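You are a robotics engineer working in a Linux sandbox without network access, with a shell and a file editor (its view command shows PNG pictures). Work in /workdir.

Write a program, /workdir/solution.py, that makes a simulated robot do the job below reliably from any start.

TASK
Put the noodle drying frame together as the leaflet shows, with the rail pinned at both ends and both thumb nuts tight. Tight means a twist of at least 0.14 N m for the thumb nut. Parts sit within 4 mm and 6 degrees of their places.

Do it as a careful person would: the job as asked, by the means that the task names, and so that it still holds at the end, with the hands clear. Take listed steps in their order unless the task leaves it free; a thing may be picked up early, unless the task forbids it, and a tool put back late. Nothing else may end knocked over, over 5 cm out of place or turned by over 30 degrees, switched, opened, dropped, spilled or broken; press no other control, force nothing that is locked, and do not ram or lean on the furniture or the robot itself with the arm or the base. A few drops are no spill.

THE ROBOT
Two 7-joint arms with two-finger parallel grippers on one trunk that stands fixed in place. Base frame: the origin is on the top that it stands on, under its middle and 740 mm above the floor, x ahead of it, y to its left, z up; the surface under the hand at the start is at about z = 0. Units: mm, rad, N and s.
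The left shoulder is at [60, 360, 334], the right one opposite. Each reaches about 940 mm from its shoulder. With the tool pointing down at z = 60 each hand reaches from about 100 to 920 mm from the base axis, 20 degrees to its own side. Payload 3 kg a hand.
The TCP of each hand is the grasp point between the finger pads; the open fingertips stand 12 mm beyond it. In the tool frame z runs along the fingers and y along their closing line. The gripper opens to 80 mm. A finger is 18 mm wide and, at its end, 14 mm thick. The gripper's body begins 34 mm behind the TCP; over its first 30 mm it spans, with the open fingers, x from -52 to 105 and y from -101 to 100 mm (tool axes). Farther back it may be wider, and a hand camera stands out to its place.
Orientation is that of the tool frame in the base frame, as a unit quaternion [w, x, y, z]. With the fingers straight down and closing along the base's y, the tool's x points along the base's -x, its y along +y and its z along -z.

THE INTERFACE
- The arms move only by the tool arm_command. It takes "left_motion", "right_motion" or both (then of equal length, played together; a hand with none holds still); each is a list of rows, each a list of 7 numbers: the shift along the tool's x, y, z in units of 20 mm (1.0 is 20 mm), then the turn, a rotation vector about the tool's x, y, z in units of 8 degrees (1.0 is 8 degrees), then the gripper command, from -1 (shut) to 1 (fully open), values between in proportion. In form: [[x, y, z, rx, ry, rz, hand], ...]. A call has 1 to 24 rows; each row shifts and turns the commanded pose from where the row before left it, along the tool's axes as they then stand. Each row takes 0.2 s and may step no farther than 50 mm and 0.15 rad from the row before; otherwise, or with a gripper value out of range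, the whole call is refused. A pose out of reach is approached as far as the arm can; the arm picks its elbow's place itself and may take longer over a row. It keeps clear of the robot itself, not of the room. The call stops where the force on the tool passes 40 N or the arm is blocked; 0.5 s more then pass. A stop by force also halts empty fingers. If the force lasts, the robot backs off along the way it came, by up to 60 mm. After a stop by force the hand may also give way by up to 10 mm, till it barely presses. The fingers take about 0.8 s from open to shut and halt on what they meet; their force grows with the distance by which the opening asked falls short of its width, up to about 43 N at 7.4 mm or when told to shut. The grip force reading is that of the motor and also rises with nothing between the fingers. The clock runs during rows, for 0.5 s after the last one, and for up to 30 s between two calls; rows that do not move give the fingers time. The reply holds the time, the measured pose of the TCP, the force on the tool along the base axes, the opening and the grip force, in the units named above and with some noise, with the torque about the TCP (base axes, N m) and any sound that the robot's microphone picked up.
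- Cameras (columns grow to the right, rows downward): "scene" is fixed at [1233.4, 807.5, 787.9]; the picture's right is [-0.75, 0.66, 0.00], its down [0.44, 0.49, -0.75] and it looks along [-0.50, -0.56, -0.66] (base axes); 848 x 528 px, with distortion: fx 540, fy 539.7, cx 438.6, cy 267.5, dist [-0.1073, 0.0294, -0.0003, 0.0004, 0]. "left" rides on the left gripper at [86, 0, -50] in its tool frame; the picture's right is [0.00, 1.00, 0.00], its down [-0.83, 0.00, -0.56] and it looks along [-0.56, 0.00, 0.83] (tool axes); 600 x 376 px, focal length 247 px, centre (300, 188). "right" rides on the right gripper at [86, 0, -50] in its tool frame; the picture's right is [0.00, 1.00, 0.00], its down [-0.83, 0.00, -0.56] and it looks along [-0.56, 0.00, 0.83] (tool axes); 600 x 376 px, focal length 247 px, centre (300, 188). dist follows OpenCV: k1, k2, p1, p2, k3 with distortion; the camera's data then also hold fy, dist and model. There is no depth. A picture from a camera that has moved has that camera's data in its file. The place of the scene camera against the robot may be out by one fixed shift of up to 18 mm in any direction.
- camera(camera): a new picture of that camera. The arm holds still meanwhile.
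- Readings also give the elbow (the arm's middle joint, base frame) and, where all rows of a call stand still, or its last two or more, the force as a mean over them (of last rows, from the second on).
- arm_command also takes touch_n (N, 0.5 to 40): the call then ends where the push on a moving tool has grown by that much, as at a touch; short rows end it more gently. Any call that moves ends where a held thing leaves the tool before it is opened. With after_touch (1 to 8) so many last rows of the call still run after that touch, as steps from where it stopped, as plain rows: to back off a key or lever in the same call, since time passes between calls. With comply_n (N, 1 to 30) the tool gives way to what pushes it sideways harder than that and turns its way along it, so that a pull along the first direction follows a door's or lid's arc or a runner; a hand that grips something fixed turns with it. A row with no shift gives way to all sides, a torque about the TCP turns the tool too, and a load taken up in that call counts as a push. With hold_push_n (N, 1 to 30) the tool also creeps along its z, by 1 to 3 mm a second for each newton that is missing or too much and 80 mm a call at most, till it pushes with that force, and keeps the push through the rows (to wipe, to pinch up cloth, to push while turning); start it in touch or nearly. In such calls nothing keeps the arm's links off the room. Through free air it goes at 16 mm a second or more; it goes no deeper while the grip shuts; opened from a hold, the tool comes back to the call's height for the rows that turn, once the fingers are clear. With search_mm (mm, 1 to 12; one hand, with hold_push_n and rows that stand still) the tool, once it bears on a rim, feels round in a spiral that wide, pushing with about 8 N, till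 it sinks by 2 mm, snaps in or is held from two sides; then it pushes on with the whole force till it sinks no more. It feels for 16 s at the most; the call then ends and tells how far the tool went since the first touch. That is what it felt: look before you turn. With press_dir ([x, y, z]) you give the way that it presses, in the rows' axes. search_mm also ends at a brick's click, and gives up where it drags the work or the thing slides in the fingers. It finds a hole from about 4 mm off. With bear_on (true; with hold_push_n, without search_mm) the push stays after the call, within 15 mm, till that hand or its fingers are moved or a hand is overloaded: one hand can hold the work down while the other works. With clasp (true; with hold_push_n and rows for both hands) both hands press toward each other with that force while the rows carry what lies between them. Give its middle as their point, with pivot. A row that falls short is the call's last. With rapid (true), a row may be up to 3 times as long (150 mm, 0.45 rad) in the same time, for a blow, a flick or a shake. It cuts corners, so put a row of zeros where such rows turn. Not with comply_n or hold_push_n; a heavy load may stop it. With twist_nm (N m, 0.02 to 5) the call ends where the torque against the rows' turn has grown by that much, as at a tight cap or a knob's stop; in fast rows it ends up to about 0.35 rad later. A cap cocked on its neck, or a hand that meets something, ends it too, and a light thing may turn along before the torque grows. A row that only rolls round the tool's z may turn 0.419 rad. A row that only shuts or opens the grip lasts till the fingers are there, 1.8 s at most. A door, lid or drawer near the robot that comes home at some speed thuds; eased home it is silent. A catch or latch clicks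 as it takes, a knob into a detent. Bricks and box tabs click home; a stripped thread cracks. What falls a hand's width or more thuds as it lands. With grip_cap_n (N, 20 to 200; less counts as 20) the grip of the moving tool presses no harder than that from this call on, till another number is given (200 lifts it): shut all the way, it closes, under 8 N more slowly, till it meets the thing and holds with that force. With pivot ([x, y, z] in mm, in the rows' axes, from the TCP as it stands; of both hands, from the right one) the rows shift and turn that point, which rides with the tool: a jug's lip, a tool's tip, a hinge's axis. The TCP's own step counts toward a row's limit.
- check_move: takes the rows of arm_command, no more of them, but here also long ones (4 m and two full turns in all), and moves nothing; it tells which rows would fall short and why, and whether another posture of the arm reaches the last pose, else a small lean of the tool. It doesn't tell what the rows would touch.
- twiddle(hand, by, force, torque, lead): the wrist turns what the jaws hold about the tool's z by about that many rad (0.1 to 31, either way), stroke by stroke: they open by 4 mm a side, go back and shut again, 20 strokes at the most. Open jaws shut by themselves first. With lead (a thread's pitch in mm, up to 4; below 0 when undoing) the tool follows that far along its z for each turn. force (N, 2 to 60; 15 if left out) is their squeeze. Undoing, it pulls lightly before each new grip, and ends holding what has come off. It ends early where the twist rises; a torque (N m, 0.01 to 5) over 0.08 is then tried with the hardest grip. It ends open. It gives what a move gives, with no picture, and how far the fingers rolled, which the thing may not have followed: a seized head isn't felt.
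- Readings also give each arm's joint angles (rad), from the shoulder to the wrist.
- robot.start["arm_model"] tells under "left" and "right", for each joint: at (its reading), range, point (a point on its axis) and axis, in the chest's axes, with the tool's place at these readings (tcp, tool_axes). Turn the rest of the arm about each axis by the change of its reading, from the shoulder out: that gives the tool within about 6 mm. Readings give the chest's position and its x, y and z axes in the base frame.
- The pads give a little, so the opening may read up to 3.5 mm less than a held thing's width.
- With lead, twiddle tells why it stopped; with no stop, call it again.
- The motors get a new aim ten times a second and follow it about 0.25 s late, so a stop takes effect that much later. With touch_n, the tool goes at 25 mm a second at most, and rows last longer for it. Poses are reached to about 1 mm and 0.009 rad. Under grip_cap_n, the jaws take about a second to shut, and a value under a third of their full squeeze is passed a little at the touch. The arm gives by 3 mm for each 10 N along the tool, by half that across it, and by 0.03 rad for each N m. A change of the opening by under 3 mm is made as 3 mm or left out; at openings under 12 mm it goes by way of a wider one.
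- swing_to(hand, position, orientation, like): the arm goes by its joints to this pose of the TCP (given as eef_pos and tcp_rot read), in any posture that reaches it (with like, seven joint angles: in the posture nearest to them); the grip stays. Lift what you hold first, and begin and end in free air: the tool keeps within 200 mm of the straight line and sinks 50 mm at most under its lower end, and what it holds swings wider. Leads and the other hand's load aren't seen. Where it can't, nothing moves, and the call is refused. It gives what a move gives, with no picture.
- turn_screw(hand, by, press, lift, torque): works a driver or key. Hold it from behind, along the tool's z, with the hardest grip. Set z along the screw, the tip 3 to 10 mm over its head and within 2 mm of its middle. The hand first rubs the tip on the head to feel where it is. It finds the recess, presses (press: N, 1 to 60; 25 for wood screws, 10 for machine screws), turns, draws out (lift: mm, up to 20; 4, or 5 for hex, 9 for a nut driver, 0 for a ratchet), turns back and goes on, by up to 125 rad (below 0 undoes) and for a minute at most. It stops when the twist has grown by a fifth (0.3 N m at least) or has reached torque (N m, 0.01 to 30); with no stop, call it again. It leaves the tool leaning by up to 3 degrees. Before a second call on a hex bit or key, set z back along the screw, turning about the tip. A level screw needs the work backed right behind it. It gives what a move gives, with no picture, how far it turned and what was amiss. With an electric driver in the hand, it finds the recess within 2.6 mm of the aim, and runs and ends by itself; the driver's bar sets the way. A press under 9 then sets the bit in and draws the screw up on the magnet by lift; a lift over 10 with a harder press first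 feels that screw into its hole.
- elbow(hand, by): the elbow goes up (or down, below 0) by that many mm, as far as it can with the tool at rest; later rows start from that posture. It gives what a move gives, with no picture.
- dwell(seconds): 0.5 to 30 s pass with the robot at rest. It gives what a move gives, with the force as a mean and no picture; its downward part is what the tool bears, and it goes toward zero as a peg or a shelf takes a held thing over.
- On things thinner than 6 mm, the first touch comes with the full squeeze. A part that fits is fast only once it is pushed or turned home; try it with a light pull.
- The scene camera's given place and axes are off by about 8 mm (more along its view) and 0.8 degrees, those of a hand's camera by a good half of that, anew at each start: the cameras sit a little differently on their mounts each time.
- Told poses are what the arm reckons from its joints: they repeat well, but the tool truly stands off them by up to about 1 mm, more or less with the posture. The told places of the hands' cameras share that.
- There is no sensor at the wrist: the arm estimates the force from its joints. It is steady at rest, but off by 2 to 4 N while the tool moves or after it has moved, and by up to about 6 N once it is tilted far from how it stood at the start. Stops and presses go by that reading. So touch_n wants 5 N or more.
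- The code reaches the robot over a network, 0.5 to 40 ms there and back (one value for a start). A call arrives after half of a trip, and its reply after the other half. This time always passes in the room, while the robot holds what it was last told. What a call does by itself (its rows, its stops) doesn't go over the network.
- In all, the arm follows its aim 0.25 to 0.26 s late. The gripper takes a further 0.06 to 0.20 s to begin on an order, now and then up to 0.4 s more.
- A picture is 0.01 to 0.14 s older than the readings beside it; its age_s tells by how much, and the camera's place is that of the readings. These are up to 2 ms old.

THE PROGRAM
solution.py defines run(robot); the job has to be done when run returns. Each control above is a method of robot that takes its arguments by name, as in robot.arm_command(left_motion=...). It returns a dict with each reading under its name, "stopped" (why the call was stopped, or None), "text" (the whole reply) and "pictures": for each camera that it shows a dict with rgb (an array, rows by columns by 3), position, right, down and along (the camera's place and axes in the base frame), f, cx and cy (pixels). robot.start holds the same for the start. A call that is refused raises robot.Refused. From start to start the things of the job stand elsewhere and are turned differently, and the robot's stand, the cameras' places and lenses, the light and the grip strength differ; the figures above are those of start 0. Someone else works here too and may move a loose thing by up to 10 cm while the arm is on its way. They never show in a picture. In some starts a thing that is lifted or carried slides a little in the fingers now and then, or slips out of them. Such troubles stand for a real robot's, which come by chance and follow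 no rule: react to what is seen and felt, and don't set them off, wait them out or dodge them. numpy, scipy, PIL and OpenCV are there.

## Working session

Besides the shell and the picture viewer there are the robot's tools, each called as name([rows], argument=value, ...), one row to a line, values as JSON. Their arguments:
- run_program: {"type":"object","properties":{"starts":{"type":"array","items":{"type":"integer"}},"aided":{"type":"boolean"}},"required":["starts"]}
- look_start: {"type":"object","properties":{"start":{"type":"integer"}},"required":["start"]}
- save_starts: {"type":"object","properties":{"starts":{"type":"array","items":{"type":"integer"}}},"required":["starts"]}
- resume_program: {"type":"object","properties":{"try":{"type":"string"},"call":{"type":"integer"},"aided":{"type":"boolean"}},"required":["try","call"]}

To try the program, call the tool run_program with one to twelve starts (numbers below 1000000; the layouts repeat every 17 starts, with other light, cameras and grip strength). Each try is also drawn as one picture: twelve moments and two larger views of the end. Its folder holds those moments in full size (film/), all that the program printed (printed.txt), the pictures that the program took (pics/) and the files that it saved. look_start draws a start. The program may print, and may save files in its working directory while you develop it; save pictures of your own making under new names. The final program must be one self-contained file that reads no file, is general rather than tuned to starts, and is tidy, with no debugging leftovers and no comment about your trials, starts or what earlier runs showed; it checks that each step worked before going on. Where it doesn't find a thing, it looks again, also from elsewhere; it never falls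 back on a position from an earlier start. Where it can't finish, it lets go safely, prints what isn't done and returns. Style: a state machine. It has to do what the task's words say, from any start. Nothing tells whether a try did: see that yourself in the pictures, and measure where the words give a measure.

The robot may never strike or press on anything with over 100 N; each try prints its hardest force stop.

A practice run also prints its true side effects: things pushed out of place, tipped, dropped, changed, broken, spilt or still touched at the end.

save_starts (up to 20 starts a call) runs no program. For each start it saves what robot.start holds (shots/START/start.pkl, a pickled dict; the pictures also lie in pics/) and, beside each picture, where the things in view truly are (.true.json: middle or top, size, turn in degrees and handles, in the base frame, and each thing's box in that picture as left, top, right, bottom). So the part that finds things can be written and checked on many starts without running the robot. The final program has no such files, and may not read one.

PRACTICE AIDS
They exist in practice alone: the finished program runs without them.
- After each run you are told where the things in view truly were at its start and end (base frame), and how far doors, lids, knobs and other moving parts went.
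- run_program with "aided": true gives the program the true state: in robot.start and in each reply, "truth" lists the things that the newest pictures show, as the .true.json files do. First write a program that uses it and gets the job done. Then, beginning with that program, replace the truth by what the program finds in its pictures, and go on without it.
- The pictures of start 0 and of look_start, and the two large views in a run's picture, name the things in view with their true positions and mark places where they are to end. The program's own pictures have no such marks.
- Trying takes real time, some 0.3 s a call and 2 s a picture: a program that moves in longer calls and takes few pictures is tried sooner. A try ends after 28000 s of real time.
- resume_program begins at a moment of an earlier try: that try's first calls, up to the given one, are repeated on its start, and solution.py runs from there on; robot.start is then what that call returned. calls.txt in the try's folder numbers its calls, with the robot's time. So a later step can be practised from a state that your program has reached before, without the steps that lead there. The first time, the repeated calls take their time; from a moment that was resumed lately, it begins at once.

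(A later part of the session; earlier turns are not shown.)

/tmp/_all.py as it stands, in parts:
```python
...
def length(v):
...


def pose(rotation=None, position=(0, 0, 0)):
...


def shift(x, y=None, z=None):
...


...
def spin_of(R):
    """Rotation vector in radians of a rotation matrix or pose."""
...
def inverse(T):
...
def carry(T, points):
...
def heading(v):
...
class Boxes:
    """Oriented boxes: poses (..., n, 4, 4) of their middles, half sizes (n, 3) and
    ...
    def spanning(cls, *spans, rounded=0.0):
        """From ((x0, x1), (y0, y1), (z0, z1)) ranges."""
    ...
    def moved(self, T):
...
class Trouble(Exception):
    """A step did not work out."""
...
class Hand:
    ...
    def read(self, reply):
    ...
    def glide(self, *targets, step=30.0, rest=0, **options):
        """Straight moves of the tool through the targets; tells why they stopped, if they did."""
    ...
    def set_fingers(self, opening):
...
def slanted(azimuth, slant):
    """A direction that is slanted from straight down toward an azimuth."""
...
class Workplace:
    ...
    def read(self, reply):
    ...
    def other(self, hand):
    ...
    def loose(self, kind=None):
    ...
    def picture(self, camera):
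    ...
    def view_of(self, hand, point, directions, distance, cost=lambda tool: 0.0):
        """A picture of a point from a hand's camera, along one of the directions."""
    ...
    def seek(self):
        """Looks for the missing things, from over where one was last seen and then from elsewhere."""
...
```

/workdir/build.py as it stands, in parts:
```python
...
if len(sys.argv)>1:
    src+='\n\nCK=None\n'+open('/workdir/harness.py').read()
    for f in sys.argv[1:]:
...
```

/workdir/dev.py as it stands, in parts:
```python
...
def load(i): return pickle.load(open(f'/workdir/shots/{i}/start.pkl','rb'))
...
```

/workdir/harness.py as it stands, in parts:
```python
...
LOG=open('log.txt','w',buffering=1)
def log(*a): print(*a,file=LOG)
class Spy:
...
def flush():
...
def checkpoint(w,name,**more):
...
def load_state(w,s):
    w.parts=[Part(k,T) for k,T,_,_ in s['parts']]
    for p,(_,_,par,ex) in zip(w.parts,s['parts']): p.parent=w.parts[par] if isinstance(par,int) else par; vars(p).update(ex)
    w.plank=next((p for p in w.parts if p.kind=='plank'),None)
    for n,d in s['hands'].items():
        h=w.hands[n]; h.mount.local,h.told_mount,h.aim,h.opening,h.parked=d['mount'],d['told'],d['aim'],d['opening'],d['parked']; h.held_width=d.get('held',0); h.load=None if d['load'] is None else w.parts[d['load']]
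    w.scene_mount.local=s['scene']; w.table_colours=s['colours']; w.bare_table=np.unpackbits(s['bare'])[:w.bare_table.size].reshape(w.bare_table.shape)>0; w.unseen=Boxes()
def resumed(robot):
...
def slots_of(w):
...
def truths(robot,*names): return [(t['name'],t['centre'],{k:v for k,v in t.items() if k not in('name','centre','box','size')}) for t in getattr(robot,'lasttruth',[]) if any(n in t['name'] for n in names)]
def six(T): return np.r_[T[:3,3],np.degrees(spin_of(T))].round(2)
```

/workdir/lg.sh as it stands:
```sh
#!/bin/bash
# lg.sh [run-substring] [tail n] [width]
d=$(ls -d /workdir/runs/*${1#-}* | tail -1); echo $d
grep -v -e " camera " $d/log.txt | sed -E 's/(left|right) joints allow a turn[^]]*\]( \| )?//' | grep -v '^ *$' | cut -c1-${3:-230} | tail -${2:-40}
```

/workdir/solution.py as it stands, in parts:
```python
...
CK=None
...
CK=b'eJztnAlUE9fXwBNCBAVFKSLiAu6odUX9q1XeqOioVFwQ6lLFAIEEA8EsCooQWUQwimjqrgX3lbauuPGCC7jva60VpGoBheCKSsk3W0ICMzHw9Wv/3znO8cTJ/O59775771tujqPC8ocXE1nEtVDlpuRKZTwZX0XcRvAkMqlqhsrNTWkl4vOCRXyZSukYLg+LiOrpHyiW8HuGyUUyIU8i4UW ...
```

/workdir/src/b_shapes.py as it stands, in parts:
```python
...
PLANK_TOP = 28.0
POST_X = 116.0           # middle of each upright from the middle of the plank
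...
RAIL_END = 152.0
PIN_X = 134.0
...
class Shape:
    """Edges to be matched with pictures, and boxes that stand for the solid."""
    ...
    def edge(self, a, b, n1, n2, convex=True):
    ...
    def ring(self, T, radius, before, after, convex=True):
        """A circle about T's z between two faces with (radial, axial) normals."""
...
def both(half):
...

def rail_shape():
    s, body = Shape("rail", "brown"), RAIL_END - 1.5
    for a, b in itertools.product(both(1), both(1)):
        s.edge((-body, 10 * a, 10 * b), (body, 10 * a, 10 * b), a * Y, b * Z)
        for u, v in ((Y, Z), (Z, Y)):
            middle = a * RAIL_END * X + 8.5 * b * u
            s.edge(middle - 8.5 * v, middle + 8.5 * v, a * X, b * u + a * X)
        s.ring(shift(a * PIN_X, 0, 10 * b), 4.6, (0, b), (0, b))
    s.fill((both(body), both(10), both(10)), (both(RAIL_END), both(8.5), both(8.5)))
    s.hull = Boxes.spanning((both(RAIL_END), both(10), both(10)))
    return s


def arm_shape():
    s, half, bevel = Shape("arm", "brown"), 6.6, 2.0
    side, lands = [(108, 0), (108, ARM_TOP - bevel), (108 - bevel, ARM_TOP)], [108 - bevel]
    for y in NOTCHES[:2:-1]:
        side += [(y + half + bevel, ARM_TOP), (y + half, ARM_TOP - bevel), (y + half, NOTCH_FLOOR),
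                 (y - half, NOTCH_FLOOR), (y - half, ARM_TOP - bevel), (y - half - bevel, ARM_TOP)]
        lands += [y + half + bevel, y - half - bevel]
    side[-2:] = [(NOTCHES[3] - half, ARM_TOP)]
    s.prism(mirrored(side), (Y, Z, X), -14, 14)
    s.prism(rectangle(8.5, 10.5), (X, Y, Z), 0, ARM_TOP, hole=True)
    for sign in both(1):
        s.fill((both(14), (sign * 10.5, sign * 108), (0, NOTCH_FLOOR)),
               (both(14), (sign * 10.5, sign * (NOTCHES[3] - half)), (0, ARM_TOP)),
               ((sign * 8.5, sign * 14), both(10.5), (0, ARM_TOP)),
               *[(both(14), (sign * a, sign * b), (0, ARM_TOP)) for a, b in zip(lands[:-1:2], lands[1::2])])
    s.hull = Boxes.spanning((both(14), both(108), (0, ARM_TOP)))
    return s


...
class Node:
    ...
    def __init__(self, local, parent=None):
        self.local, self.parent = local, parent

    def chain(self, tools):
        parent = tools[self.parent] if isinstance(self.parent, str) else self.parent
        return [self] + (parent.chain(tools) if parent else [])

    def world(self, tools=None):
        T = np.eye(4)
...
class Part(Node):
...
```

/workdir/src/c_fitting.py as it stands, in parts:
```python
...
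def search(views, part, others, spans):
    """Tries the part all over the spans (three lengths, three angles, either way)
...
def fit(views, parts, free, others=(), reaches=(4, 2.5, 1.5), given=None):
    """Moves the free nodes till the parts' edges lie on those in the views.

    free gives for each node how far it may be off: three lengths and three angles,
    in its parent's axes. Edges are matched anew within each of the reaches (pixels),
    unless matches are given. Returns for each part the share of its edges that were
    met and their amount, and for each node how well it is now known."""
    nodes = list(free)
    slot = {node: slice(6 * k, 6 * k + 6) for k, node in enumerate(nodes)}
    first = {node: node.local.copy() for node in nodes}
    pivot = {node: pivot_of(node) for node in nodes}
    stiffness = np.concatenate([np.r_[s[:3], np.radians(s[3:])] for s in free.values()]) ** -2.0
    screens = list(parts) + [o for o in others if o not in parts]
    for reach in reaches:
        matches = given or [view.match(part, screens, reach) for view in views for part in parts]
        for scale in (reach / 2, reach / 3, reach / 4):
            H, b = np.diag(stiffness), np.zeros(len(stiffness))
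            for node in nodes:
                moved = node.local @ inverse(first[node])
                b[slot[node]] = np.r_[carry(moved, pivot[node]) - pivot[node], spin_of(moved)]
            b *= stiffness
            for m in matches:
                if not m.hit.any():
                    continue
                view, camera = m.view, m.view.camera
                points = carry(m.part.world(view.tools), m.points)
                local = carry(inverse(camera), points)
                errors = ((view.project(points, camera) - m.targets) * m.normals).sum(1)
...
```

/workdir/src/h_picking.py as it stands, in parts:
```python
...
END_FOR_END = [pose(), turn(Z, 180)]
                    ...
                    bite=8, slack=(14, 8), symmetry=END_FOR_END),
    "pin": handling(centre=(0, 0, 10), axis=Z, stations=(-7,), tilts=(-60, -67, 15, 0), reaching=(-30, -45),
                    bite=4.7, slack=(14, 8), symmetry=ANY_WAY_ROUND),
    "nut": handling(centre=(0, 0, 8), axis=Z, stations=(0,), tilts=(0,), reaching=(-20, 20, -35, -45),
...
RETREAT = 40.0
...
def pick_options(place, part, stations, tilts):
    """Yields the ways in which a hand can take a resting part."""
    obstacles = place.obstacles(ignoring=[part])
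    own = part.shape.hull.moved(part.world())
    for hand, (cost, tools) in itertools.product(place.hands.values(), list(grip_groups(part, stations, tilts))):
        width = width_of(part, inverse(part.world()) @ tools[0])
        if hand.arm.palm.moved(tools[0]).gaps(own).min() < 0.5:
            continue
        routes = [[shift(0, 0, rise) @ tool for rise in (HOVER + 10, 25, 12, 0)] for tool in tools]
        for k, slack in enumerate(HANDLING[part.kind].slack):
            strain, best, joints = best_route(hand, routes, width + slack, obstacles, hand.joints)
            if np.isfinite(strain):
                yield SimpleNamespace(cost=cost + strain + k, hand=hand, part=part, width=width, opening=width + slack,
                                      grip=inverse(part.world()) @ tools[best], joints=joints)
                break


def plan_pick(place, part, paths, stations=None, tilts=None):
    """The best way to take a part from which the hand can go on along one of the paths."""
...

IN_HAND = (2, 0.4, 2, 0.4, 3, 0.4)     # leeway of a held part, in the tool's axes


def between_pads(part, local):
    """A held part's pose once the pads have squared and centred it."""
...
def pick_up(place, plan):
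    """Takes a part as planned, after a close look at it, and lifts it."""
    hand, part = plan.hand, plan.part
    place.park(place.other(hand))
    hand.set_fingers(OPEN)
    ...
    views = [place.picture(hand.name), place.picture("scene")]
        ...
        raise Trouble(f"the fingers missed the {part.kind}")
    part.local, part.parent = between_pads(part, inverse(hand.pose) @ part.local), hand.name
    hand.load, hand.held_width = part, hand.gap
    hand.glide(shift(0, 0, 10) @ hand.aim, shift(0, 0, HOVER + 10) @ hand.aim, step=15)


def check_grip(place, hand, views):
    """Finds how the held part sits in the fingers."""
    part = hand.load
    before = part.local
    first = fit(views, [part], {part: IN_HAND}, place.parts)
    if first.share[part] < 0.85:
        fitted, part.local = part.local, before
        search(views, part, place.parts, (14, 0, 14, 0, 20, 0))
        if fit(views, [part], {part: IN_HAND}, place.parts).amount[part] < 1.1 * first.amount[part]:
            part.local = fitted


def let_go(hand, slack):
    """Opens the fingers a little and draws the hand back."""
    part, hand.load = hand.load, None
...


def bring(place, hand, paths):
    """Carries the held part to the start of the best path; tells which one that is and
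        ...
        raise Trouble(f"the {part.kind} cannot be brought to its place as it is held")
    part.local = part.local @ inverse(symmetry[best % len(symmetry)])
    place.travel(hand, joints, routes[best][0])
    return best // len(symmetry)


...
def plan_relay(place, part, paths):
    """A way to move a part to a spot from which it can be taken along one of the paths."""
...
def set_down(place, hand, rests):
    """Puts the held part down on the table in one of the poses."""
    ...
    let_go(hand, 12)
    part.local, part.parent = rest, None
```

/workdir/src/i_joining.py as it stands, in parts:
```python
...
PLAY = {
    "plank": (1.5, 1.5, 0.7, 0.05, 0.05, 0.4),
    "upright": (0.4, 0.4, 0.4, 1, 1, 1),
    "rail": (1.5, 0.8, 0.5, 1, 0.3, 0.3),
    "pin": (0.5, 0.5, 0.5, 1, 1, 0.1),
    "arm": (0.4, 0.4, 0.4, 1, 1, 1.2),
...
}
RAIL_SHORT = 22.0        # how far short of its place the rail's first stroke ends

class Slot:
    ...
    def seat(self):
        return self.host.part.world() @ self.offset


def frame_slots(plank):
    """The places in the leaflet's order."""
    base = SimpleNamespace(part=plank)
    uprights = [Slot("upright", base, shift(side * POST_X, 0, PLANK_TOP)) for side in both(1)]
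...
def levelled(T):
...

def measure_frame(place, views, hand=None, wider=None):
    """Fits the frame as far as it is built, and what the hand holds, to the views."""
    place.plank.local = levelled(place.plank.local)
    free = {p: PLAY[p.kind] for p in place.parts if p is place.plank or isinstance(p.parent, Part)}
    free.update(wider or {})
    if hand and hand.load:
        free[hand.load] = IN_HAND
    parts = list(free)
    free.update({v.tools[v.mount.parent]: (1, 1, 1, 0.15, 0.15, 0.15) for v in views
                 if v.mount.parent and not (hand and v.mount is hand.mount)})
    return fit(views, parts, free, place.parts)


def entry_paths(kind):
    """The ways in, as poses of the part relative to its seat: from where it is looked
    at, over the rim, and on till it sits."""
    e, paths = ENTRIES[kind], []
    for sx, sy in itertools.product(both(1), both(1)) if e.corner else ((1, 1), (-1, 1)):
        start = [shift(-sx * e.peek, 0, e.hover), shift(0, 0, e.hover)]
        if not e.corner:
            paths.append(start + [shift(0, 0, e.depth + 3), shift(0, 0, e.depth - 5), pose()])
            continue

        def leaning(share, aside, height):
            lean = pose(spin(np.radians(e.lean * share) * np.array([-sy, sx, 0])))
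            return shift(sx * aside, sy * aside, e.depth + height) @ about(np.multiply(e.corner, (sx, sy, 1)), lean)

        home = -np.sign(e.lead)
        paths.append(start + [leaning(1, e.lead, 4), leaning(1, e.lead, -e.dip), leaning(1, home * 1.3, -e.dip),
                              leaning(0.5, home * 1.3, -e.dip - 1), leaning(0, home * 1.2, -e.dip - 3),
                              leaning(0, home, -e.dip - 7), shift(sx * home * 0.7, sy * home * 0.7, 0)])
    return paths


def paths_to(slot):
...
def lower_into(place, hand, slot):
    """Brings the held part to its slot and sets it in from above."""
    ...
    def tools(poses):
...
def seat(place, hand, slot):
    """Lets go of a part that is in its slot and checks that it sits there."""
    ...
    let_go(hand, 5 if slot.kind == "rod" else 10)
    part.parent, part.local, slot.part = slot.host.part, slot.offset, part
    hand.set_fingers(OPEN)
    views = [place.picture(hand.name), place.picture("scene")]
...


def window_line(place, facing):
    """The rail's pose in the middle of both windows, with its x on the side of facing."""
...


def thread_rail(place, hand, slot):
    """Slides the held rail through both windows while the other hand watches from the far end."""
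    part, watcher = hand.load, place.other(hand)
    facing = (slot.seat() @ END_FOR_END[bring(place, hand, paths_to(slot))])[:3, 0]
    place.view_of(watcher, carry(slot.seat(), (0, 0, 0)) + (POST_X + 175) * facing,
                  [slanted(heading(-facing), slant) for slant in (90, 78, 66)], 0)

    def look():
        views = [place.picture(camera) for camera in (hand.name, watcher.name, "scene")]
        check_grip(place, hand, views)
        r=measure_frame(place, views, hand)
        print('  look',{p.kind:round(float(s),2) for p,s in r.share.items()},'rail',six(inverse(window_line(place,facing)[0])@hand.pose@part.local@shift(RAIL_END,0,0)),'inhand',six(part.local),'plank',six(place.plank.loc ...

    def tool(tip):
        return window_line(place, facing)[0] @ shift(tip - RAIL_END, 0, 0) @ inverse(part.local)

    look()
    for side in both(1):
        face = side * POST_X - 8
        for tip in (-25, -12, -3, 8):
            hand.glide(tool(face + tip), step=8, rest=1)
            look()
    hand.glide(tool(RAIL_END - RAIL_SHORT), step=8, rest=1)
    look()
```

View /workdir/v/a.png

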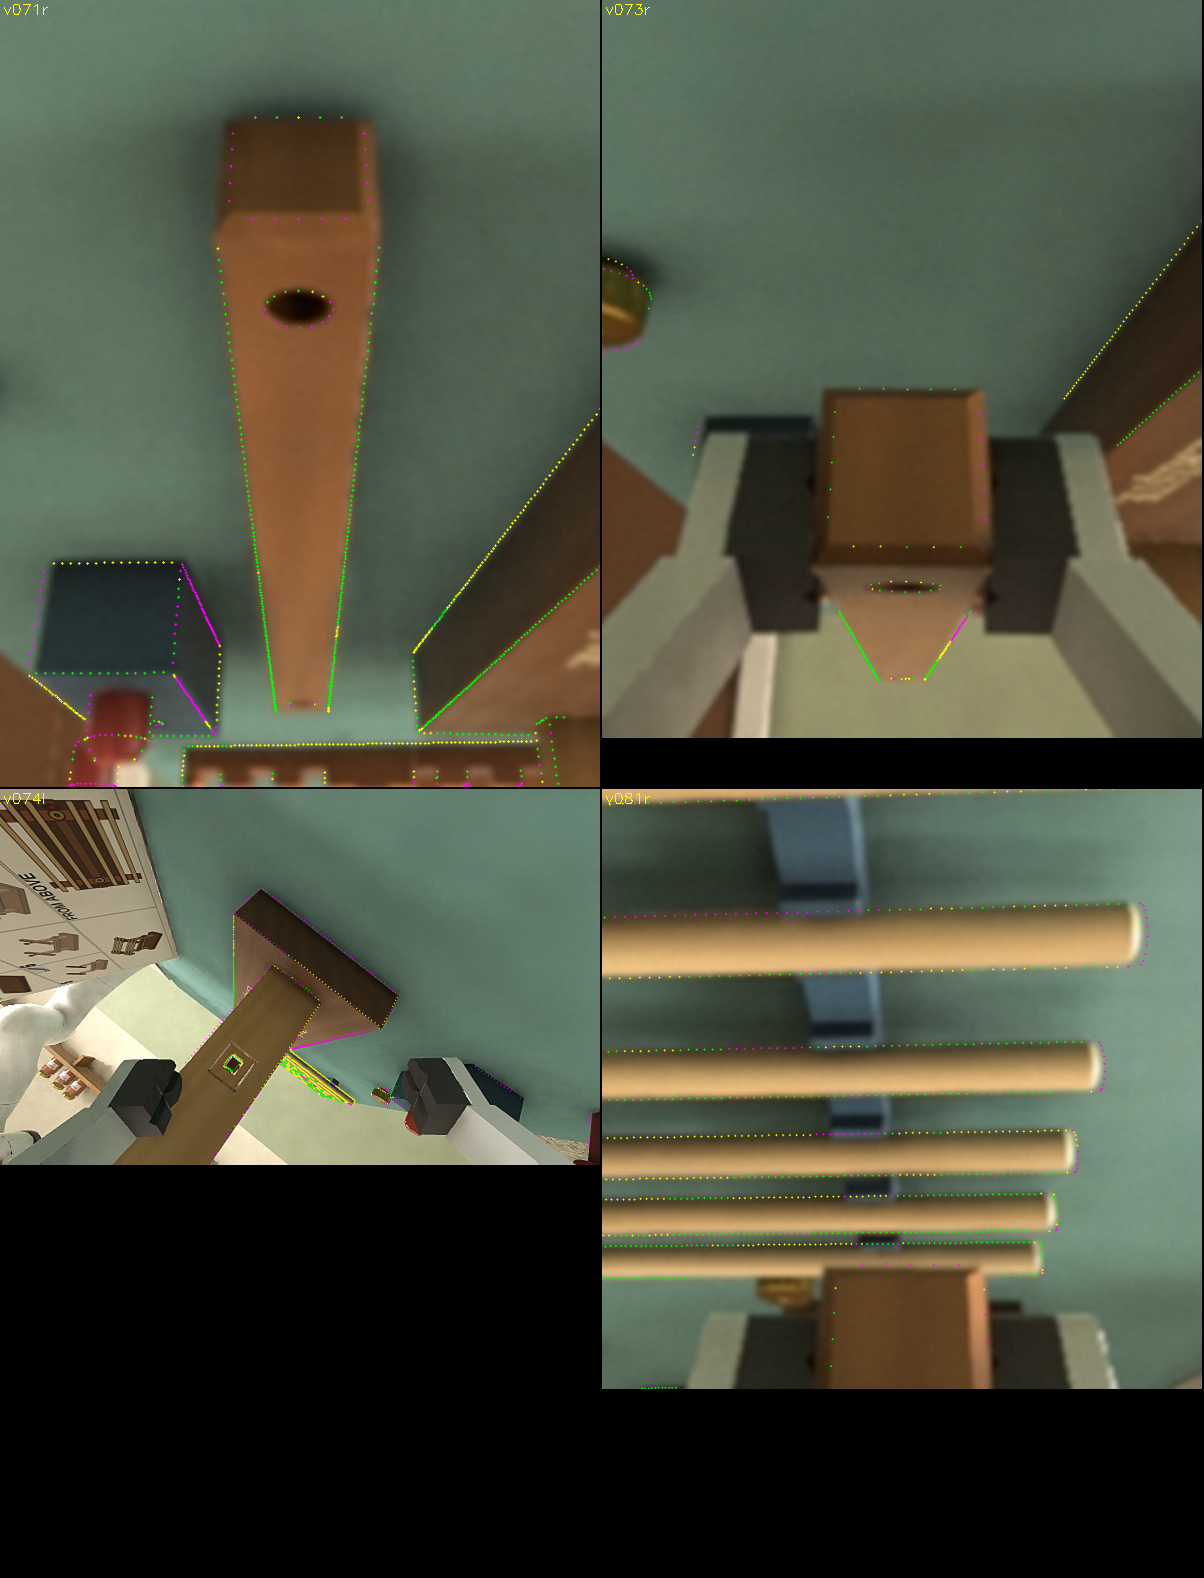

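```bash
cd /workdir && python3 - <<'E'
s=open('src/b_shapes.py').read()
a=s.index('def rail_shape'); b=s.index('def arm_shape')
s=s[:a]+'''def rail_shape():
    s, body, tip = Shape("rail", "brown"), RAIL_END - 4, 8.4
    for a, b in itertools.product(both(1), both(1)):
        s.edge((-body, 10 * a, 10 * b), (body, 10 * a, 10 * b), a * Y, b * Z)
        for u, v in ((Y, Z), (Z, Y)):
            taper = b * u + 0.4 * a * X
            for x, half, neighbour in ((RAIL_END, tip, a * X), (body, 10, b * u)):
                middle = a * x * X + half * b * u
                s.edge(middle - half * v, middle + half * v, neighbour, taper)
        s.ring(shift(a * PIN_X, 0, 10 * b), 4.6, (0, b), (0, b))
    s.fill((both(body), both(10), both(10)), (both(RAIL_END), both(tip), both(tip)))
    s.hull = Boxes.spanning((both(RAIL_END), both(10), both(10)))
    return s


'''+s[b:]
s=s.replace('''        self.local, self.parent = local, parent

''','''        self.local, self.parent = local, parent
        self.anchor = None      # the middle of its leeway, if that is not where it was last seen

    def attach(self, parent, local):
        self.parent, self.local, self.anchor = parent, local, local if parent else None

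''')
open('src/b_shapes.py','w').write(s)
s=open('src/c_fitting.py').read()
s=s.replace("first = {node: node.local.copy() for node in nodes}","first = {node: node.local if node.anchor is None else node.anchor for node in nodes}")
s=s.replace("""                b[slot[node]] = np.r_[carry(moved, pivot[node]) - pivot[node], spin_of(moved)]""","""                b[slot[node]] = np.r_[carry(moved, pivot[node]) - pivot[node], spin_of(moved)]""")
open('src/c_fitting.py','w').write(s)
s=open('src/h_picking.py').read()
s=s.replace("    part.local, part.parent = between_pads(part, inverse(hand.pose) @ part.local), hand.name\n","    part.attach(hand.name, between_pads(part, inverse(hand.pose) @ part.local))\n")
s=s.replace("    part.local = part.local @ inverse(symmetry[best % len(symmetry)])\n","    part.attach(hand.name, part.local @ inverse(symmetry[best % len(symmetry)]))\n")
s=s.replace("    part.local, part.parent = rest, None\n","    part.attach(None, rest)\n")
a=s.index('def check_grip'); b=s.index('def let_go')
s=s[:a]+'''def check_grip(place, hand, views):
    """Finds how the held part sits in the fingers, also where it has slid."""
    part = hand.load
    first = fit(views, [part], {part: IN_HAND}, place.parts)
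    if first.share[part] < 0.85:
        slid = Part(part.kind, part.anchor, hand.name)
        others = [p for p in place.parts if p is not part]
        search(views, slid, others, (14, 0, 14, 0, 20, 0))
        if fit(views, [slid], {slid: IN_HAND}, others).amount[slid] > 1.15 * first.amount[part] + 2:
            print('SLID',six(part.local),six(slid.local),file=LOG)
            part.attach(hand.name, slid.local)


'''+s[b:]
open('src/h_picking.py','w').write(s)

s=open('src/i_joining.py').read()
a=s.index('def measure_frame'); b=s.index('def entry_paths')
s=s[:a]+'''def measure_frame(place, views, hand=None, wider=None):
    """Fits the frame as far as it is built, and what the hand holds, to the views."""
    plank = place.plank
    built = [p for p in place.parts if isinstance(p.parent, Part)]
    for part in built:
        if part.kind in ("rail", "rod"):
            part.anchor = part.anchor @ shift((inverse(part.anchor) @ part.local)[0, 3], 0, 0)
    free = {**{p: PLAY[p.kind] for p in [plank] + built}, **(wider or {})}
    if hand and hand.load:
        free[hand.load] = IN_HAND
    parts = list(free)
    free.update({v.tools[v.mount.parent]: (1, 1, 1, 0.15, 0.15, 0.15) for v in views
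                 if v.mount.parent and not (hand and v.mount is hand.mount)})
    plank.local = levelled(plank.local)
    before = {node: node.local for node in free}
    result = fit(views, parts, free, place.parts)
    if result.share[plank] < 0.85:
        fitted = {node: node.local for node in free}
        for node in free:
            node.local = before[node]
        search(views, plank, place.parts, (24, 24, 0, 0, 0, 6))
        second = fit(views, parts, free, place.parts)
        if sum(second.amount.values()) > 1.1 * sum(result.amount.values()):
            print('FRAME MOVED',six(before[plank]),six(plank.local),file=LOG)
            return second
        for node in free:
            node.local = fitted[node]
    return result


'''+s[b:]
s=s.replace("    part.parent, part.local, slot.part = slot.host.part, slot.offset, part\n","    slot.fill(part)\n")
s=s.replace('''        return self.host.part.world() @ self.offset
''','''        return self.host.part.world() @ self.offset

    def fill(self, part, offset=pose()):
        self.part = part
        part.attach(self.host.part, self.offset @ offset)
''')
a=s.index('def window_line')
s=s[:a]+'''def thread_rail(place, hand, slot):
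    """Slides the held rail through both windows while the other hand watches from the far end."""
    part, watcher = hand.load, place.other(hand)
    way = END_FOR_END[bring(place, hand, paths_to(slot))]
    line = slot.seat() @ way
    place.view_of(watcher, carry(line, (POST_X + 175, 0, 0)),
                  [slanted(heading(-line[:3, 0]), slant) for slant in (90, 78, 66)], 0)

    def look():
        views = [place.picture(camera) for camera in (hand.name, watcher.name, "scene")]
        check_grip(place, hand, views)
        r=measure_frame(place, views, hand)
        print('  look',{p.kind:round(float(s),2) for p,s in r.share.items()},'rail',six(inverse(slot.seat()@way)@hand.pose@part.local@shift(RAIL_END,0,0)),'inhand',six(part.local),'plank',six(place.plank.local),file=LOG)
        return carry(inverse(slot.seat() @ way) @ hand.pose @ part.local, RAIL_END * X)

    def move_tip(*tip):
        return hand.glide(slot.seat() @ way @ shift(np.array(tip) - RAIL_END * X) @ inverse(part.local), step=8, rest=1)

    def slides_to(*tip):
        """Moves the tip on; tells whether the frame stayed where it was."""
        before = place.plank.local
        stopped = move_tip(*tip)
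        look()
        return not stopped and length((place.plank.local - before)[:2, 3]) < 2.5

    def passes(face):
        for aside in NUDGES:
            aim = np.array(aside) * 1.5
            for _ in range(3):
                slides_to(face - 20, *aim)
                move_tip(face - 6, *aim)
                if length(look()[1:] - aim) < 1.1:
                    break
            if slides_to(face + 11, *aim):
                return True
        return False

    look()
    if not (passes(-POST_X - 8) and all(slides_to(x, 0, 0) or slides_to(x + 5, 0, 0) for x in (-70, -20, 35))
            and passes(POST_X - 8)):
        move_tip(-POST_X - 45, 0, 0)
        raise Trouble("the rail does not go through the windows")
    move_tip(RAIL_END - RAIL_SHORT, 0, 0)
    grip = shift(-RAIL_END - 5, 0, inverse(part.local)[2, 3]) @ pose(inverse(part.local)[:3, :3])
    let_go(hand, 14)
    slot.fill(part, way @ shift(-RAIL_SHORT, 0, 0))
    for _ in range(5):
        views = [place.picture(camera) for camera in (hand.name, watcher.name, "scene")]
        search(views, part, place.parts, (6, 0, 0, 0, 0, 0))
        r=measure_frame(place, views, hand)
        short = -(inverse(slot.offset @ way) @ part.local)[0, 3]
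        print('  centre',short,{p.kind:round(float(s),2) for p,s in r.share.items()},six(part.local),[six(p.local) for p in place.parts if p.kind=='upright'],truths(place.robot,'frame'),file=LOG)
        if abs(short - 1) < 1.2:
            return
        tool = slot.seat() @ way @ shift(-short, 0, 0) @ grip
        hand.glide(tool @ shift(0, 0, -RETREAT), tool, step=9, rest=1)
        hand.set_fingers(0)
        hand.glide(shift((short - 1) * line[:3, 0]) @ tool, step=4, rest=1)
        hand.set_fingers(34)
        hand.glide(hand.aim @ shift(0, 0, -RETREAT), step=12)
        part.local = part.local @ shift(short - 1, 0, 0)
    raise Trouble("the rail does not stay in the middle")
'''
s=s.replace('''RAIL_SHORT = 22.0 ''','''NUDGES = ((0, 0), (0, 0), (0, -1), (0, 1), (1, 0), (-1, 0))     # aims of one try after another
RAIL_SHORT = 22.0 ''')
open('src/i_joining.py','w').write(s)
h=open('harness.py').read()
h=h.replace("vars(p).update(ex)\n","vars(p).update(ex)\n    for p in w.parts:\n        if p.parent is not None and p.anchor is None: p.anchor=p.local if isinstance(p.parent,str) else shift(np.sign(p.local[0,3])*POST_X,0,PLANK_TOP)\n")
open('harness.py','w').write(h)
E
cat > x5.py <<'E'
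def run(robot):
    robot=Spy(robot)
    try:
        w,ck=resumed(robot)
        slots=slots_of(w); slot=slots[2]
        for k in range(3):
            try:
                plan=plan_pick(w,w.loose('rail')[0],paths_to(slot)); log(plan.hand.name,plan.cost,six(plan.grip)); pick_up(w,plan); hand=plan.hand
                break
            except Trouble as e:
                log('TROUBLE',e); w.seek(); log([(p.kind,p.local[:3,3]) for p in w.loose('nut')])
        check_grip(w,hand,[w.picture(hand.name)]); log('inhand',six(hand.load.local))
        thread_rail(w,hand,slot)
        checkpoint(w,'rail')
    finally: flush()
E
python3 build.py x5.py runs/010_start2/ck_uprights.pkl
```

```text
resume at call 66
1955 lines
```

resume_program(try="010_start2", call=66, aided=true)

```text
start 2: the program ran to its end; ended at 172 s after 93 calls; force stops 0; side effects: none; picture: runs/013_start2/film.png
truly, at the start (base frame, mm): frame plank middle [645.0, 156.0, 14.0], turned 82.0 degrees; frame upright middle [691.0, 377.0, 8.0], turned 0.0 degrees; notched arm middle [739.0, 521.0, 11.0], turned -87.0 degrees; locking pin middle [817.0, 202.0, 26.0], turned 90.0 degrees; frame upright middle [690.0, 448.0, 8.0], turned 3.0 degrees; notched arm middle [617.0, 631.0, 11.0], turned 87.0 degrees; locking pin middle [850.0, 311.0, 24.0], turned 171.0 degrees; frame rail middle [762.0, 149.0, 10.0], turned 87.0 degrees; drying rod middle [691.0, -308.0, 16.0], turned 175.0 degrees; drying rod middle [694.0, -268.0, 16.0], turned 175.0 degrees; drying rod middle [699.0, -224.0, 16.0], turned 175.0 degrees; drying rod middle [703.0, -183.0, 16.0], turned 175.0 degrees; drying rod middle [707.0, -141.0, 16.0], turned 175.0 degrees; drying rod middle [711.0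, -99.0, 16.0], turned 175.0 degrees; thumb nut middle [747.0, -43.0, 8.0], turned -110.0 degrees; thumb nut middle [833.0, 67.0, 8.0], turned -143.0 degrees
truly, at the end (base frame, mm): frame plank middle [646.0, 156.0, 14.0], turned 82.0 degrees; frame upright middle [661.0, 271.0, 118.0], turned -98.0 degrees; notched arm middle [739.0, 521.0, 11.0], turned -87.0 degrees; locking pin middle [817.0, 202.0, 26.0], turned 90.0 degrees; frame upright middle [630.0, 43.0, 118.0], turned -98.0 degrees; notched arm middle [617.0, 631.0, 11.0], turned 87.0 degrees; locking pin middle [850.0, 311.0, 24.0], turned 171.0 degrees; frame rail middle [645.0, 156.0, 97.0], turned 82.0 degrees; drying rod middle [691.0, -308.0, 16.0], turned 175.0 degrees; drying rod middle [694.0, -268.0, 16.0], turned 175.0 degrees; drying rod middle [699.0, -224.0, 16.0], turned 175.0 degrees; drying rod middle [703.0, -183.0, 16.0], turned 175.0 degrees; drying rod middle [707.0, -141.0, 16.0], turned 175.0 degrees; drying rod middle [711.0, -99.0, 16.0], turned 175.0 degrees; thumb nut middle [669.0, -49.0, 8.0], turned -100.0 degrees; thumb nut middle [833.0, 67.0, 8.0], turned -143.0 degrees
```

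```bash
cd /workdir && ./lg.sh - 200 720 | grep -e look -e centre -e inhand -e SLID -e MOVED -e CHECK -e TROUB
```

```text
TROUBLE something has been moved
inhand [-129.3    -0.75   52.74    0.34 -160.09   -0.12]
  look {'plank': 0.97, 'upright': 0.98, 'rail': 0.85} rail [-163.63    0.86   -0.69    0.23    0.01    0.21] inhand [-127.52   -0.46   51.91    0.17 -160.07   -0.12] plank [644.97 156.36  -0.15  -0.01   0.    82.12]
  look {'plank': 0.97, 'upright': 0.97, 'rail': 0.91} rail [-142.88    1.08   -0.1     0.24   -0.13    0.19] inhand [-129.49   -0.46   52.43    0.2  -160.23   -0.12] plank [644.93 156.29  -0.16  -0.01   0.01  82.13]
  look {'plank': 0.97, 'upright': 0.97, 'rail': 0.93} rail [-130.51    1.04   -0.32    0.28   -0.06    0.17] inhand [-129.6    -0.57   52.71    0.27 -160.16   -0.08] plank [644.92 156.33  -0.13  -0.01   0.01  82.13]
  look {'plank': 0.96, 'upright': 0.97, 'rail': 0.9} rail [-114.19    0.86   -0.06    0.23   -0.18    0.17] inhand [-129.34   -0.48   52.33    0.22 -160.25   -0.14] plank [645.02 156.42  -0.05  -0.01   0.    82.12]
  look {'plank': 0.97, 'upright': 0.97, 'rail': 0.86} rail [-71.96   0.89  -0.21   0.25  -0.26   0.13] inhand [-128.51   -0.53   51.91    0.23 -160.26   -0.14] plank [645.29 156.71   0.42  -0.02   0.02  82.11]
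  look {'plank': 0.96, 'upright': 0.97, 'rail': 0.87} rail [-20.6    0.91   0.03   0.23  -0.19   0.09] inhand [-128.79   -0.72   51.9     0.3  -160.31   -0.15] plank [645.15 156.72   0.2   -0.01   0.01  82.1 ]
  look {'plank': 0.98, 'upright': 0.97, 'rail': 0.94} rail [38.87  0.54  1.73  0.24 -0.61  0.04] inhand [-133.59   -0.97   53.41    0.29 -160.63   -0.13] plank [644.89 156.55  -0.36   0.    -0.01  82.12]
  look {'plank': 0.97, 'upright': 0.97, 'rail': 0.83} rail [86.07  1.    0.85 -0.07 -0.25  0.13] inhand [-132.94   -0.68   53.56    0.15 -160.44   -0.08] plank [644.82 156.52  -0.46   0.01  -0.02  82.15]
  look {'plank': 0.97, 'upright': 0.95, 'rail': 0.87} rail [101.52   0.58   1.4   -0.1   -0.3    0.04] inhand [-133.13   -0.75   53.51    0.16 -160.49   -0.18] plank [644.82 156.31  -0.54   0.01  -0.02  82.23]
  look {'plank': 0.98, 'upright': 0.97, 'rail': 0.94} rail [87.58  0.81  1.33  0.23 -0.33  0.08] inhand [-133.26   -0.86   53.13    0.22 -160.65   -0.12] plank [644.62 156.32  -0.71   0.01  -0.03  82.14]
  look {'plank': 0.95, 'upright': 0.96, 'rail': 0.94} rail [101.41  -0.2    4.03   0.18  -0.93  -0.12] inhand [-134.23   -1.16   51.95    0.37 -161.28   -0.2 ] plank [644.88 156.43  -0.62   0.01  -0.02  82.21]
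  look {'plank': 0.98, 'upright': 0.97, 'rail': 0.94} rail [87.77 -0.47  2.74  0.14 -0.63 -0.11] inhand [-134.44   -1.08   50.91    0.36 -161.69   -0.18] plank [644.91 156.27  -0.57   0.01  -0.02  82.22]
  look {'plank': 0.97, 'upright': 0.96, 'rail': 0.92} rail [100.23   0.21   0.43   0.19  -0.18   0.12] inhand [-134.05   -0.64   51.47    0.08 -161.4    -0.08] plank [644.8  156.42  -0.6    0.01  -0.02  82.17]
  look {'plank': 0.98, 'upright': 0.97, 'rail': 0.94} rail [117.85  -0.52   3.46   0.1   -0.7   -0.23] inhand [-134.71   -1.26   49.98    0.42 -162.06   -0.2 ] plank [644.9  156.31  -0.8    0.01  -0.03  82.24]
  centre 25.855818164477007 {'plank': 0.97, 'upright': 0.99, 'rail': 0.81} [-25.86  -0.26  98.22   0.04  -0.04  -0.15] [array([-115.81,    0.34,   28.63,    0.31,    0.71,    0.5 ]), array([115.77,   0.32,  28.01,   0.02,  -0.13,   0.13])] [('frame plank', [646.0, 156.0, 14.0], {'yaw': 82.0, 'tilt': 0, 'foot_top_z': [0.0, 28.0]}), ('frame upright', [661.0, 271.0, 118.0], {'yaw': -98.0, 'tilt': 0, 'foot_top_z': [2.0, 235.0]}), ('frame upright', [630.0, 43.0, 118.0], {'yaw': -98.0, 'tilt': 0, 'foot_top_z': [2.0, 235.0]}), ('frame rail', [642.0, 131.0, 97.0], {'yaw': 82.0, 'tilt': 0, 'foot_top_z': [87.0, 107.0]})]
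  centre 0.7905384962631058 {'plank': 0.98, 'upright': 0.98, 'rail': 0.77} [-0.79  0.32 97.92 -0.06 -0.17 -0.07] [array([-115.84,    0.35,   28.62,    0.22,    0.61,    0.44]), array([115.73,   0.23,  27.96,   0.02,  -0.08,   0.19])] [('frame plank', [646.0, 156.0, 14.0], {'yaw': 82.0, 'tilt': 0, 'foot_top_z': [0.0, 28.0]}), ('frame upright', [661.0, 271.0, 118.0], {'yaw': -98.0, 'tilt': 0, 'foot_top_z': [2.0, 235.0]}), ('frame upright', [630.0, 43.0, 118.0], {'yaw': -98.0, 'tilt': 0, 'foot_top_z': [2.0, 235.0]}), ('frame rail', [645.0, 156.0, 97.0], {'yaw': 82.0, 'tilt': 0, 'foot_top_z': [87.0, 107.0]})]
CHECKPOINT rail call 159 cpu 10.9
```

```bash
cd /workdir && ./lg.sh - 200 130 | grep -v -e '= v' | sed -n '22,62p' | cut -c1-125 | sed -E "s/\{'plank.*\} //"; ls runs/013_start2 | grep '^v' | tail -12 | tr '\n' ' '; python3 sv.py 013 3 420 78:255,215,345,335 96:255,215,345,335 114:255,215,345,335 97:190,230,280,320 106:190,230,280,320 115:190,230,280,320
```

```text
#89 t=133.9 swing l [695.0, 359.3, 96.0] F[0.7, -1.1, 1.1] gap 79.8 {'dq': 0.019} 
  look rail [-163.63    0.86   -0.69    0.23    0.01    0.21] inhand [-127.52 
#94 t=136.0 arm_c r [585.8, -273.1, 103.0] F[-0.1, -0.5, -0.8] gap 19.9 {'rows': 4} 
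  look rail [-142.88    1.08   -0.1     0.24   -0.13    0.19] inhand [-129.49 
#98 t=137.6 arm_c r [587.4, -261.4, 103.2] F[-0.7, -0.7, -2.0] gap 19.9 {'rows': 3} 
  look rail [-130.51    1.04   -0.32    0.28   -0.06    0.17] inhand [-129.6  
#102 t=139.3 arm_c r [589.7, -244.8, 103.1] F[0.0, -0.3, -1.2] gap 19.9 {'rows': 4} 
  look rail [-114.19    0.86   -0.06    0.23   -0.18    0.17] inhand [-129.34  
#106 t=141.7 arm_c r [595.5, -201.4, 102.8] F[0.1, 0.8, -1.2] gap 19.9 {'rows': 7} 
  look rail [-71.96   0.89  -0.21   0.25  -0.26   0.13] inhand [-128.51   -0.5
#110 t=144.2 arm_c r [602.1, -150.6, 103.1] F[-0.3, 0.7, -2.3] gap 19.9 {'rows': 8} 
  look rail [-20.6    0.91   0.03   0.23  -0.19   0.09] inhand [-128.79   -0.7
#114 t=146.8 arm_c r [609.2, -97.3, 102.9] F[0.1, 0.5, -0.4] gap 19.9 {'rows': 8} 
  look rail [38.87  0.54  1.73  0.24 -0.61  0.04] inhand [-133.59   -0.97   53
#118 t=149.2 arm_c r [615.9, -50.2, 103.5] F[0.3, 0.0, 0.1] gap 19.9 {'rows': 7} 
  look rail [86.07  1.    0.85 -0.07 -0.25  0.13] inhand [-132.94   -0.68   53
#122 t=150.7 arm_c r [618.0, -34.8, 103.2] F[-0.3, -0.7, 2.3] gap 19.9 {'rows': 3} 
  look rail [101.52   0.58   1.4   -0.1   -0.3    0.04] inhand [-133.13   -0.7
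#126 t=152.3 arm_c r [616.0, -48.9, 103.1] F[-0.4, 0.0, 1.1] gap 19.9 {'rows': 3} 
  look rail [87.58  0.81  1.33  0.23 -0.33  0.08] inhand [-133.26   -0.86   53
#130 t=153.8 arm_c r [618.0, -35.6, 102.7] F[0.1, -0.6, 1.2] gap 19.9 {'rows': 3} 
  look rail [101.41  -0.2    4.03   0.18  -0.93  -0.12] inhand [-134.23   -1.1
#134 t=155.3 arm_c r [616.2, -48.8, 103.1] F[-0.2, 1.5, 1.6] gap 19.9 {'rows': 3} 
  look rail [87.77 -0.47  2.74  0.14 -0.63 -0.11] inhand [-134.44   -1.08   50
#138 t=156.8 arm_c r [618.4, -36.5, 103.2] F[-0.2, -1.5, 3.2] gap 19.9 {'rows': 3} 
  look rail [100.23   0.21   0.43   0.19  -0.18   0.12] inhand [-134.05   -0.6
#142 t=158.5 arm_c r [619.9, -19.0, 103.2] F[1.6, -0.2, 3.0] gap 19.9 {'rows': 4} 
  look rail [117.85  -0.52   3.46   0.1   -0.7   -0.23] inhand [-134.71   -1.2
#146 t=160.1 arm_c r [622.2, -7.8, 103.5] F[-0.2, -1.5, 1.6] gap 19.9 {'rows': 3} 
#147 t=161.4 arm_c r [622.3, -7.7, 102.6] F[-0.6, -0.2, -0.2] gap 35.9 {'rows': 2} 
#148 t=163.0 arm_c r [619.9, -20.3, 140.8] F[0.4, 0.8, -1.0] gap 35.9 {'rows': 5} 
  centre 25.855818164477007 [-25.86  -0.26  98.22   0.04  -0.04  -0.15] [array
#152 t=165.6 arm_c r [619.3, -25.5, 103.1] F[-0.7, 0.2, -0.8] gap 35.9 {'rows': 8} 
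#153 t=166.9 arm_c r [619.6, -25.7, 102.1] F[-0.9, 0.7, -0.4] gap 19.5 {'rows': 2} 
#154 t=169.8 arm_c r [622.9, -0.3, 103.1] F[1.0, -0.6, -0.5] gap 19.5 {'rows': 8} 
#155 t=171.0 arm_c r [622.9, -0.2, 103.1] F[1.0, -0.6, -0.4] gap 33.4 {'rows': 2} 
#156 t=172.3 arm_c r [620.8, -13.1, 141.3] F[0.6, 0.4, -0.9] gap 33.4 {'rows': 4} 
  centre 0.7905384962631058 [-0.79  0.32 97.92 -0.06 -0.17 -0.07] [array([-115
CHECKPOINT rail call 159 cpu 10.9
v111r.pkl v112l.pkl v113s.pkl v114r.pkl v115l.pkl v116s.pkl v117r.pkl v118l.pkl v119s.pkl v120r.pkl v121l.pkl v122s.pkl ok /workdir/runs/013_start2
```

View /workdir/v/a.png

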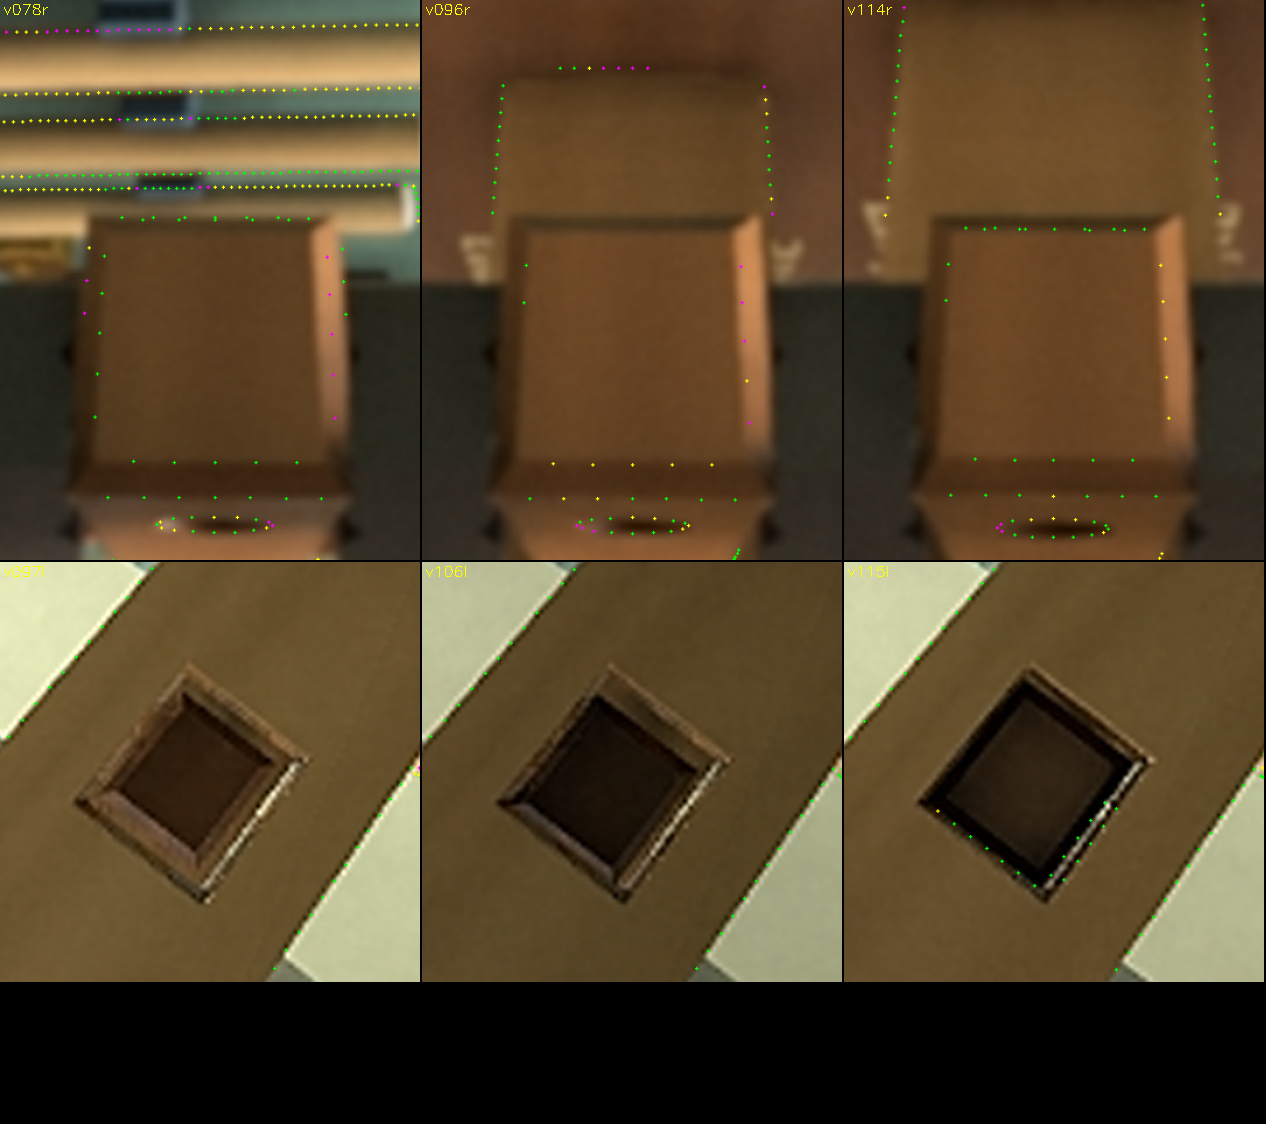

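```bash
cd /workdir && python3 - <<'E'
s=open('src/h_picking.py').read()
s=s.replace('''IN_HAND = (2, 0.4, 2, 0.4, 3, 0.4)     # leeway of a held part, in the tool's axes
''','''IN_HAND = (0.5, 0.3, 0.5, 0.25, 0.3, 0.25)      # leeway of a held part, in the tool's axes
SLID = (3, 0.4, 3, 0.4, 4, 0.4)                 # the same once it has slid
''')
s=s.replace("fit(views, [slid], {slid: IN_HAND}, others)","fit(views, [slid], {slid: SLID}, others)")
s=s.replace("stations=(-7,), tilts=(-60, -67, 15, 0), reaching=(-30, -45),\n                    bite=4.7,","stations=(-8.5,), tilts=(-60, -67, 15, 0), reaching=(-30, -45),\n                    bite=8,")
open('src/h_picking.py','w').write(s)
s=open('src/i_joining.py').read()
s=s.replace('''    place.view_of(watcher, carry(line, (POST_X + 175, 0, 0)),
                  [slanted(heading(-line[:3, 0]), slant) for slant in (90, 78, 66)], 0)
''','''    place.unseen = part.shape.hull.moved(line)
    place.view_of(watcher, line[:3, 3], [slanted(heading(-line[:3, 0]) + aside, slant)
                                         for aside in (-55, -35, 35, 55) for slant in (75, 60)], 300)
    place.unseen = Boxes()
''')
open('src/i_joining.py','w').write(s)
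E
cat > src/j_job.py <<'E'
# ----------------------------------------------------------------------------
# The job as a state machine: each state does one step and returns the next state
# ----------------------------------------------------------------------------

class Job:
    PATIENCE = 6        # troubles in a row after which the job is given up

    def __init__(self, robot):
        self.place = Workplace(robot)
        self.slots, self.slot, self.plan = [], None, None
        self.troubles = 0

    def run(self, state):
        while state:
            try:
                print('STATE',state.__name__,file=LOG)
                state = state()
            except Trouble as trouble:
                print(f"Trouble: {trouble}.")
                print('TROUBLE',trouble,file=LOG)
                self.troubles += 1
                state = self.recover if self.troubles <= self.PATIENCE else None

    def survey(self):
        self.place.survey()
        self.slots = frame_slots(self.place.plank)
        return self.choose

    def choose(self):
        place, empty = self.place, [slot for slot in self.slots if not slot.part]
        if not empty:
            return None
        if place.last_seen is not None:
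            place.seek()
        self.slot = empty[0]
        paths, parts = paths_to(self.slot), place.loose(self.slot.kind)
        plans = [plan for part in parts if (plan := plan_pick(place, part, paths))]
        plans = plans or [plan for part in parts if (plan := plan_relay(place, part, paths))]
        if not plans:
            raise Trouble(f"no {self.slot.kind} can be taken to its place")
        self.plan = min(plans, key=lambda plan: plan.cost)
        print('PLAN',self.slot.kind,self.plan.hand.name,round(self.plan.cost,2),self.plan.part.local[:3,3],six(self.plan.grip),self.plan.rest is not None and self.plan.rest[:3,3],'cpu',round(_time.process_time(),1),file=LOG)
        return self.pick

    def pick(self):
        pick_up(self.place, self.plan)
        return self.join if self.plan.rest is None else self.relay

    def relay(self):
        set_down(self.place, self.plan.hand, [self.plan.rest])
        return self.choose

    def join(self):
        place, hand = self.place, self.plan.hand
        check_grip(place, hand, [place.picture(hand.name)])
        if self.slot.kind == "rail":
            thread_rail(place, hand, self.slot)
        else:
            lower_into(place, hand, self.slot)
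            seat(place, hand, self.slot)
        self.troubles = 0
        return self.choose

    def recover(self):
        return self.choose


def run(robot):
    job = Job(robot)
    job.run(job.survey)
E
sed -i 's/grip=inverse(part.world()) @ tools\[best\], joints=joints)/grip=inverse(part.world()) @ tools[best], joints=joints, rest=None)/' src/h_picking.py
cat > xj.py <<'E'
def run(robot):
    robot=Spy(robot)
    try:
        if CK:
            w,ck=resumed(robot); job=Job.__new__(Job); job.place=w; job.slots=slots_of(w); job.slot=job.plan=None; job.troubles=0; state=job.choose
        else: job=Job(robot); state=job.survey
        old=Job.choose; seen=[None]
        def choose(self):
            n=sum(s.part is not None for s in self.slots)
            if n!=seen[0]:
                if seen[0] is not None or not CK: checkpoint(self.place,'%02d'%n)
                seen[0]=n
            if n>=STOP: return None
            return old(self)
        Job.choose=choose
        if CK: state=job.choose
        job.run(state)
    finally: flush()
E
cat > go.sh <<'E'
#!/bin/bash
# go.sh STOP [ck.pkl] [PATIENCE]
cd /workdir; echo "STOP=$1; Job.PATIENCE=${3:-2}" > /tmp/stop.py; python3 build.py xj.py /tmp/stop.py ${2#-}
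E
chmod +x go.sh; ./go.sh 5 runs/013_start2/ck_rail.pkl 0
```

```text
resume at call 159
2036 lines
```

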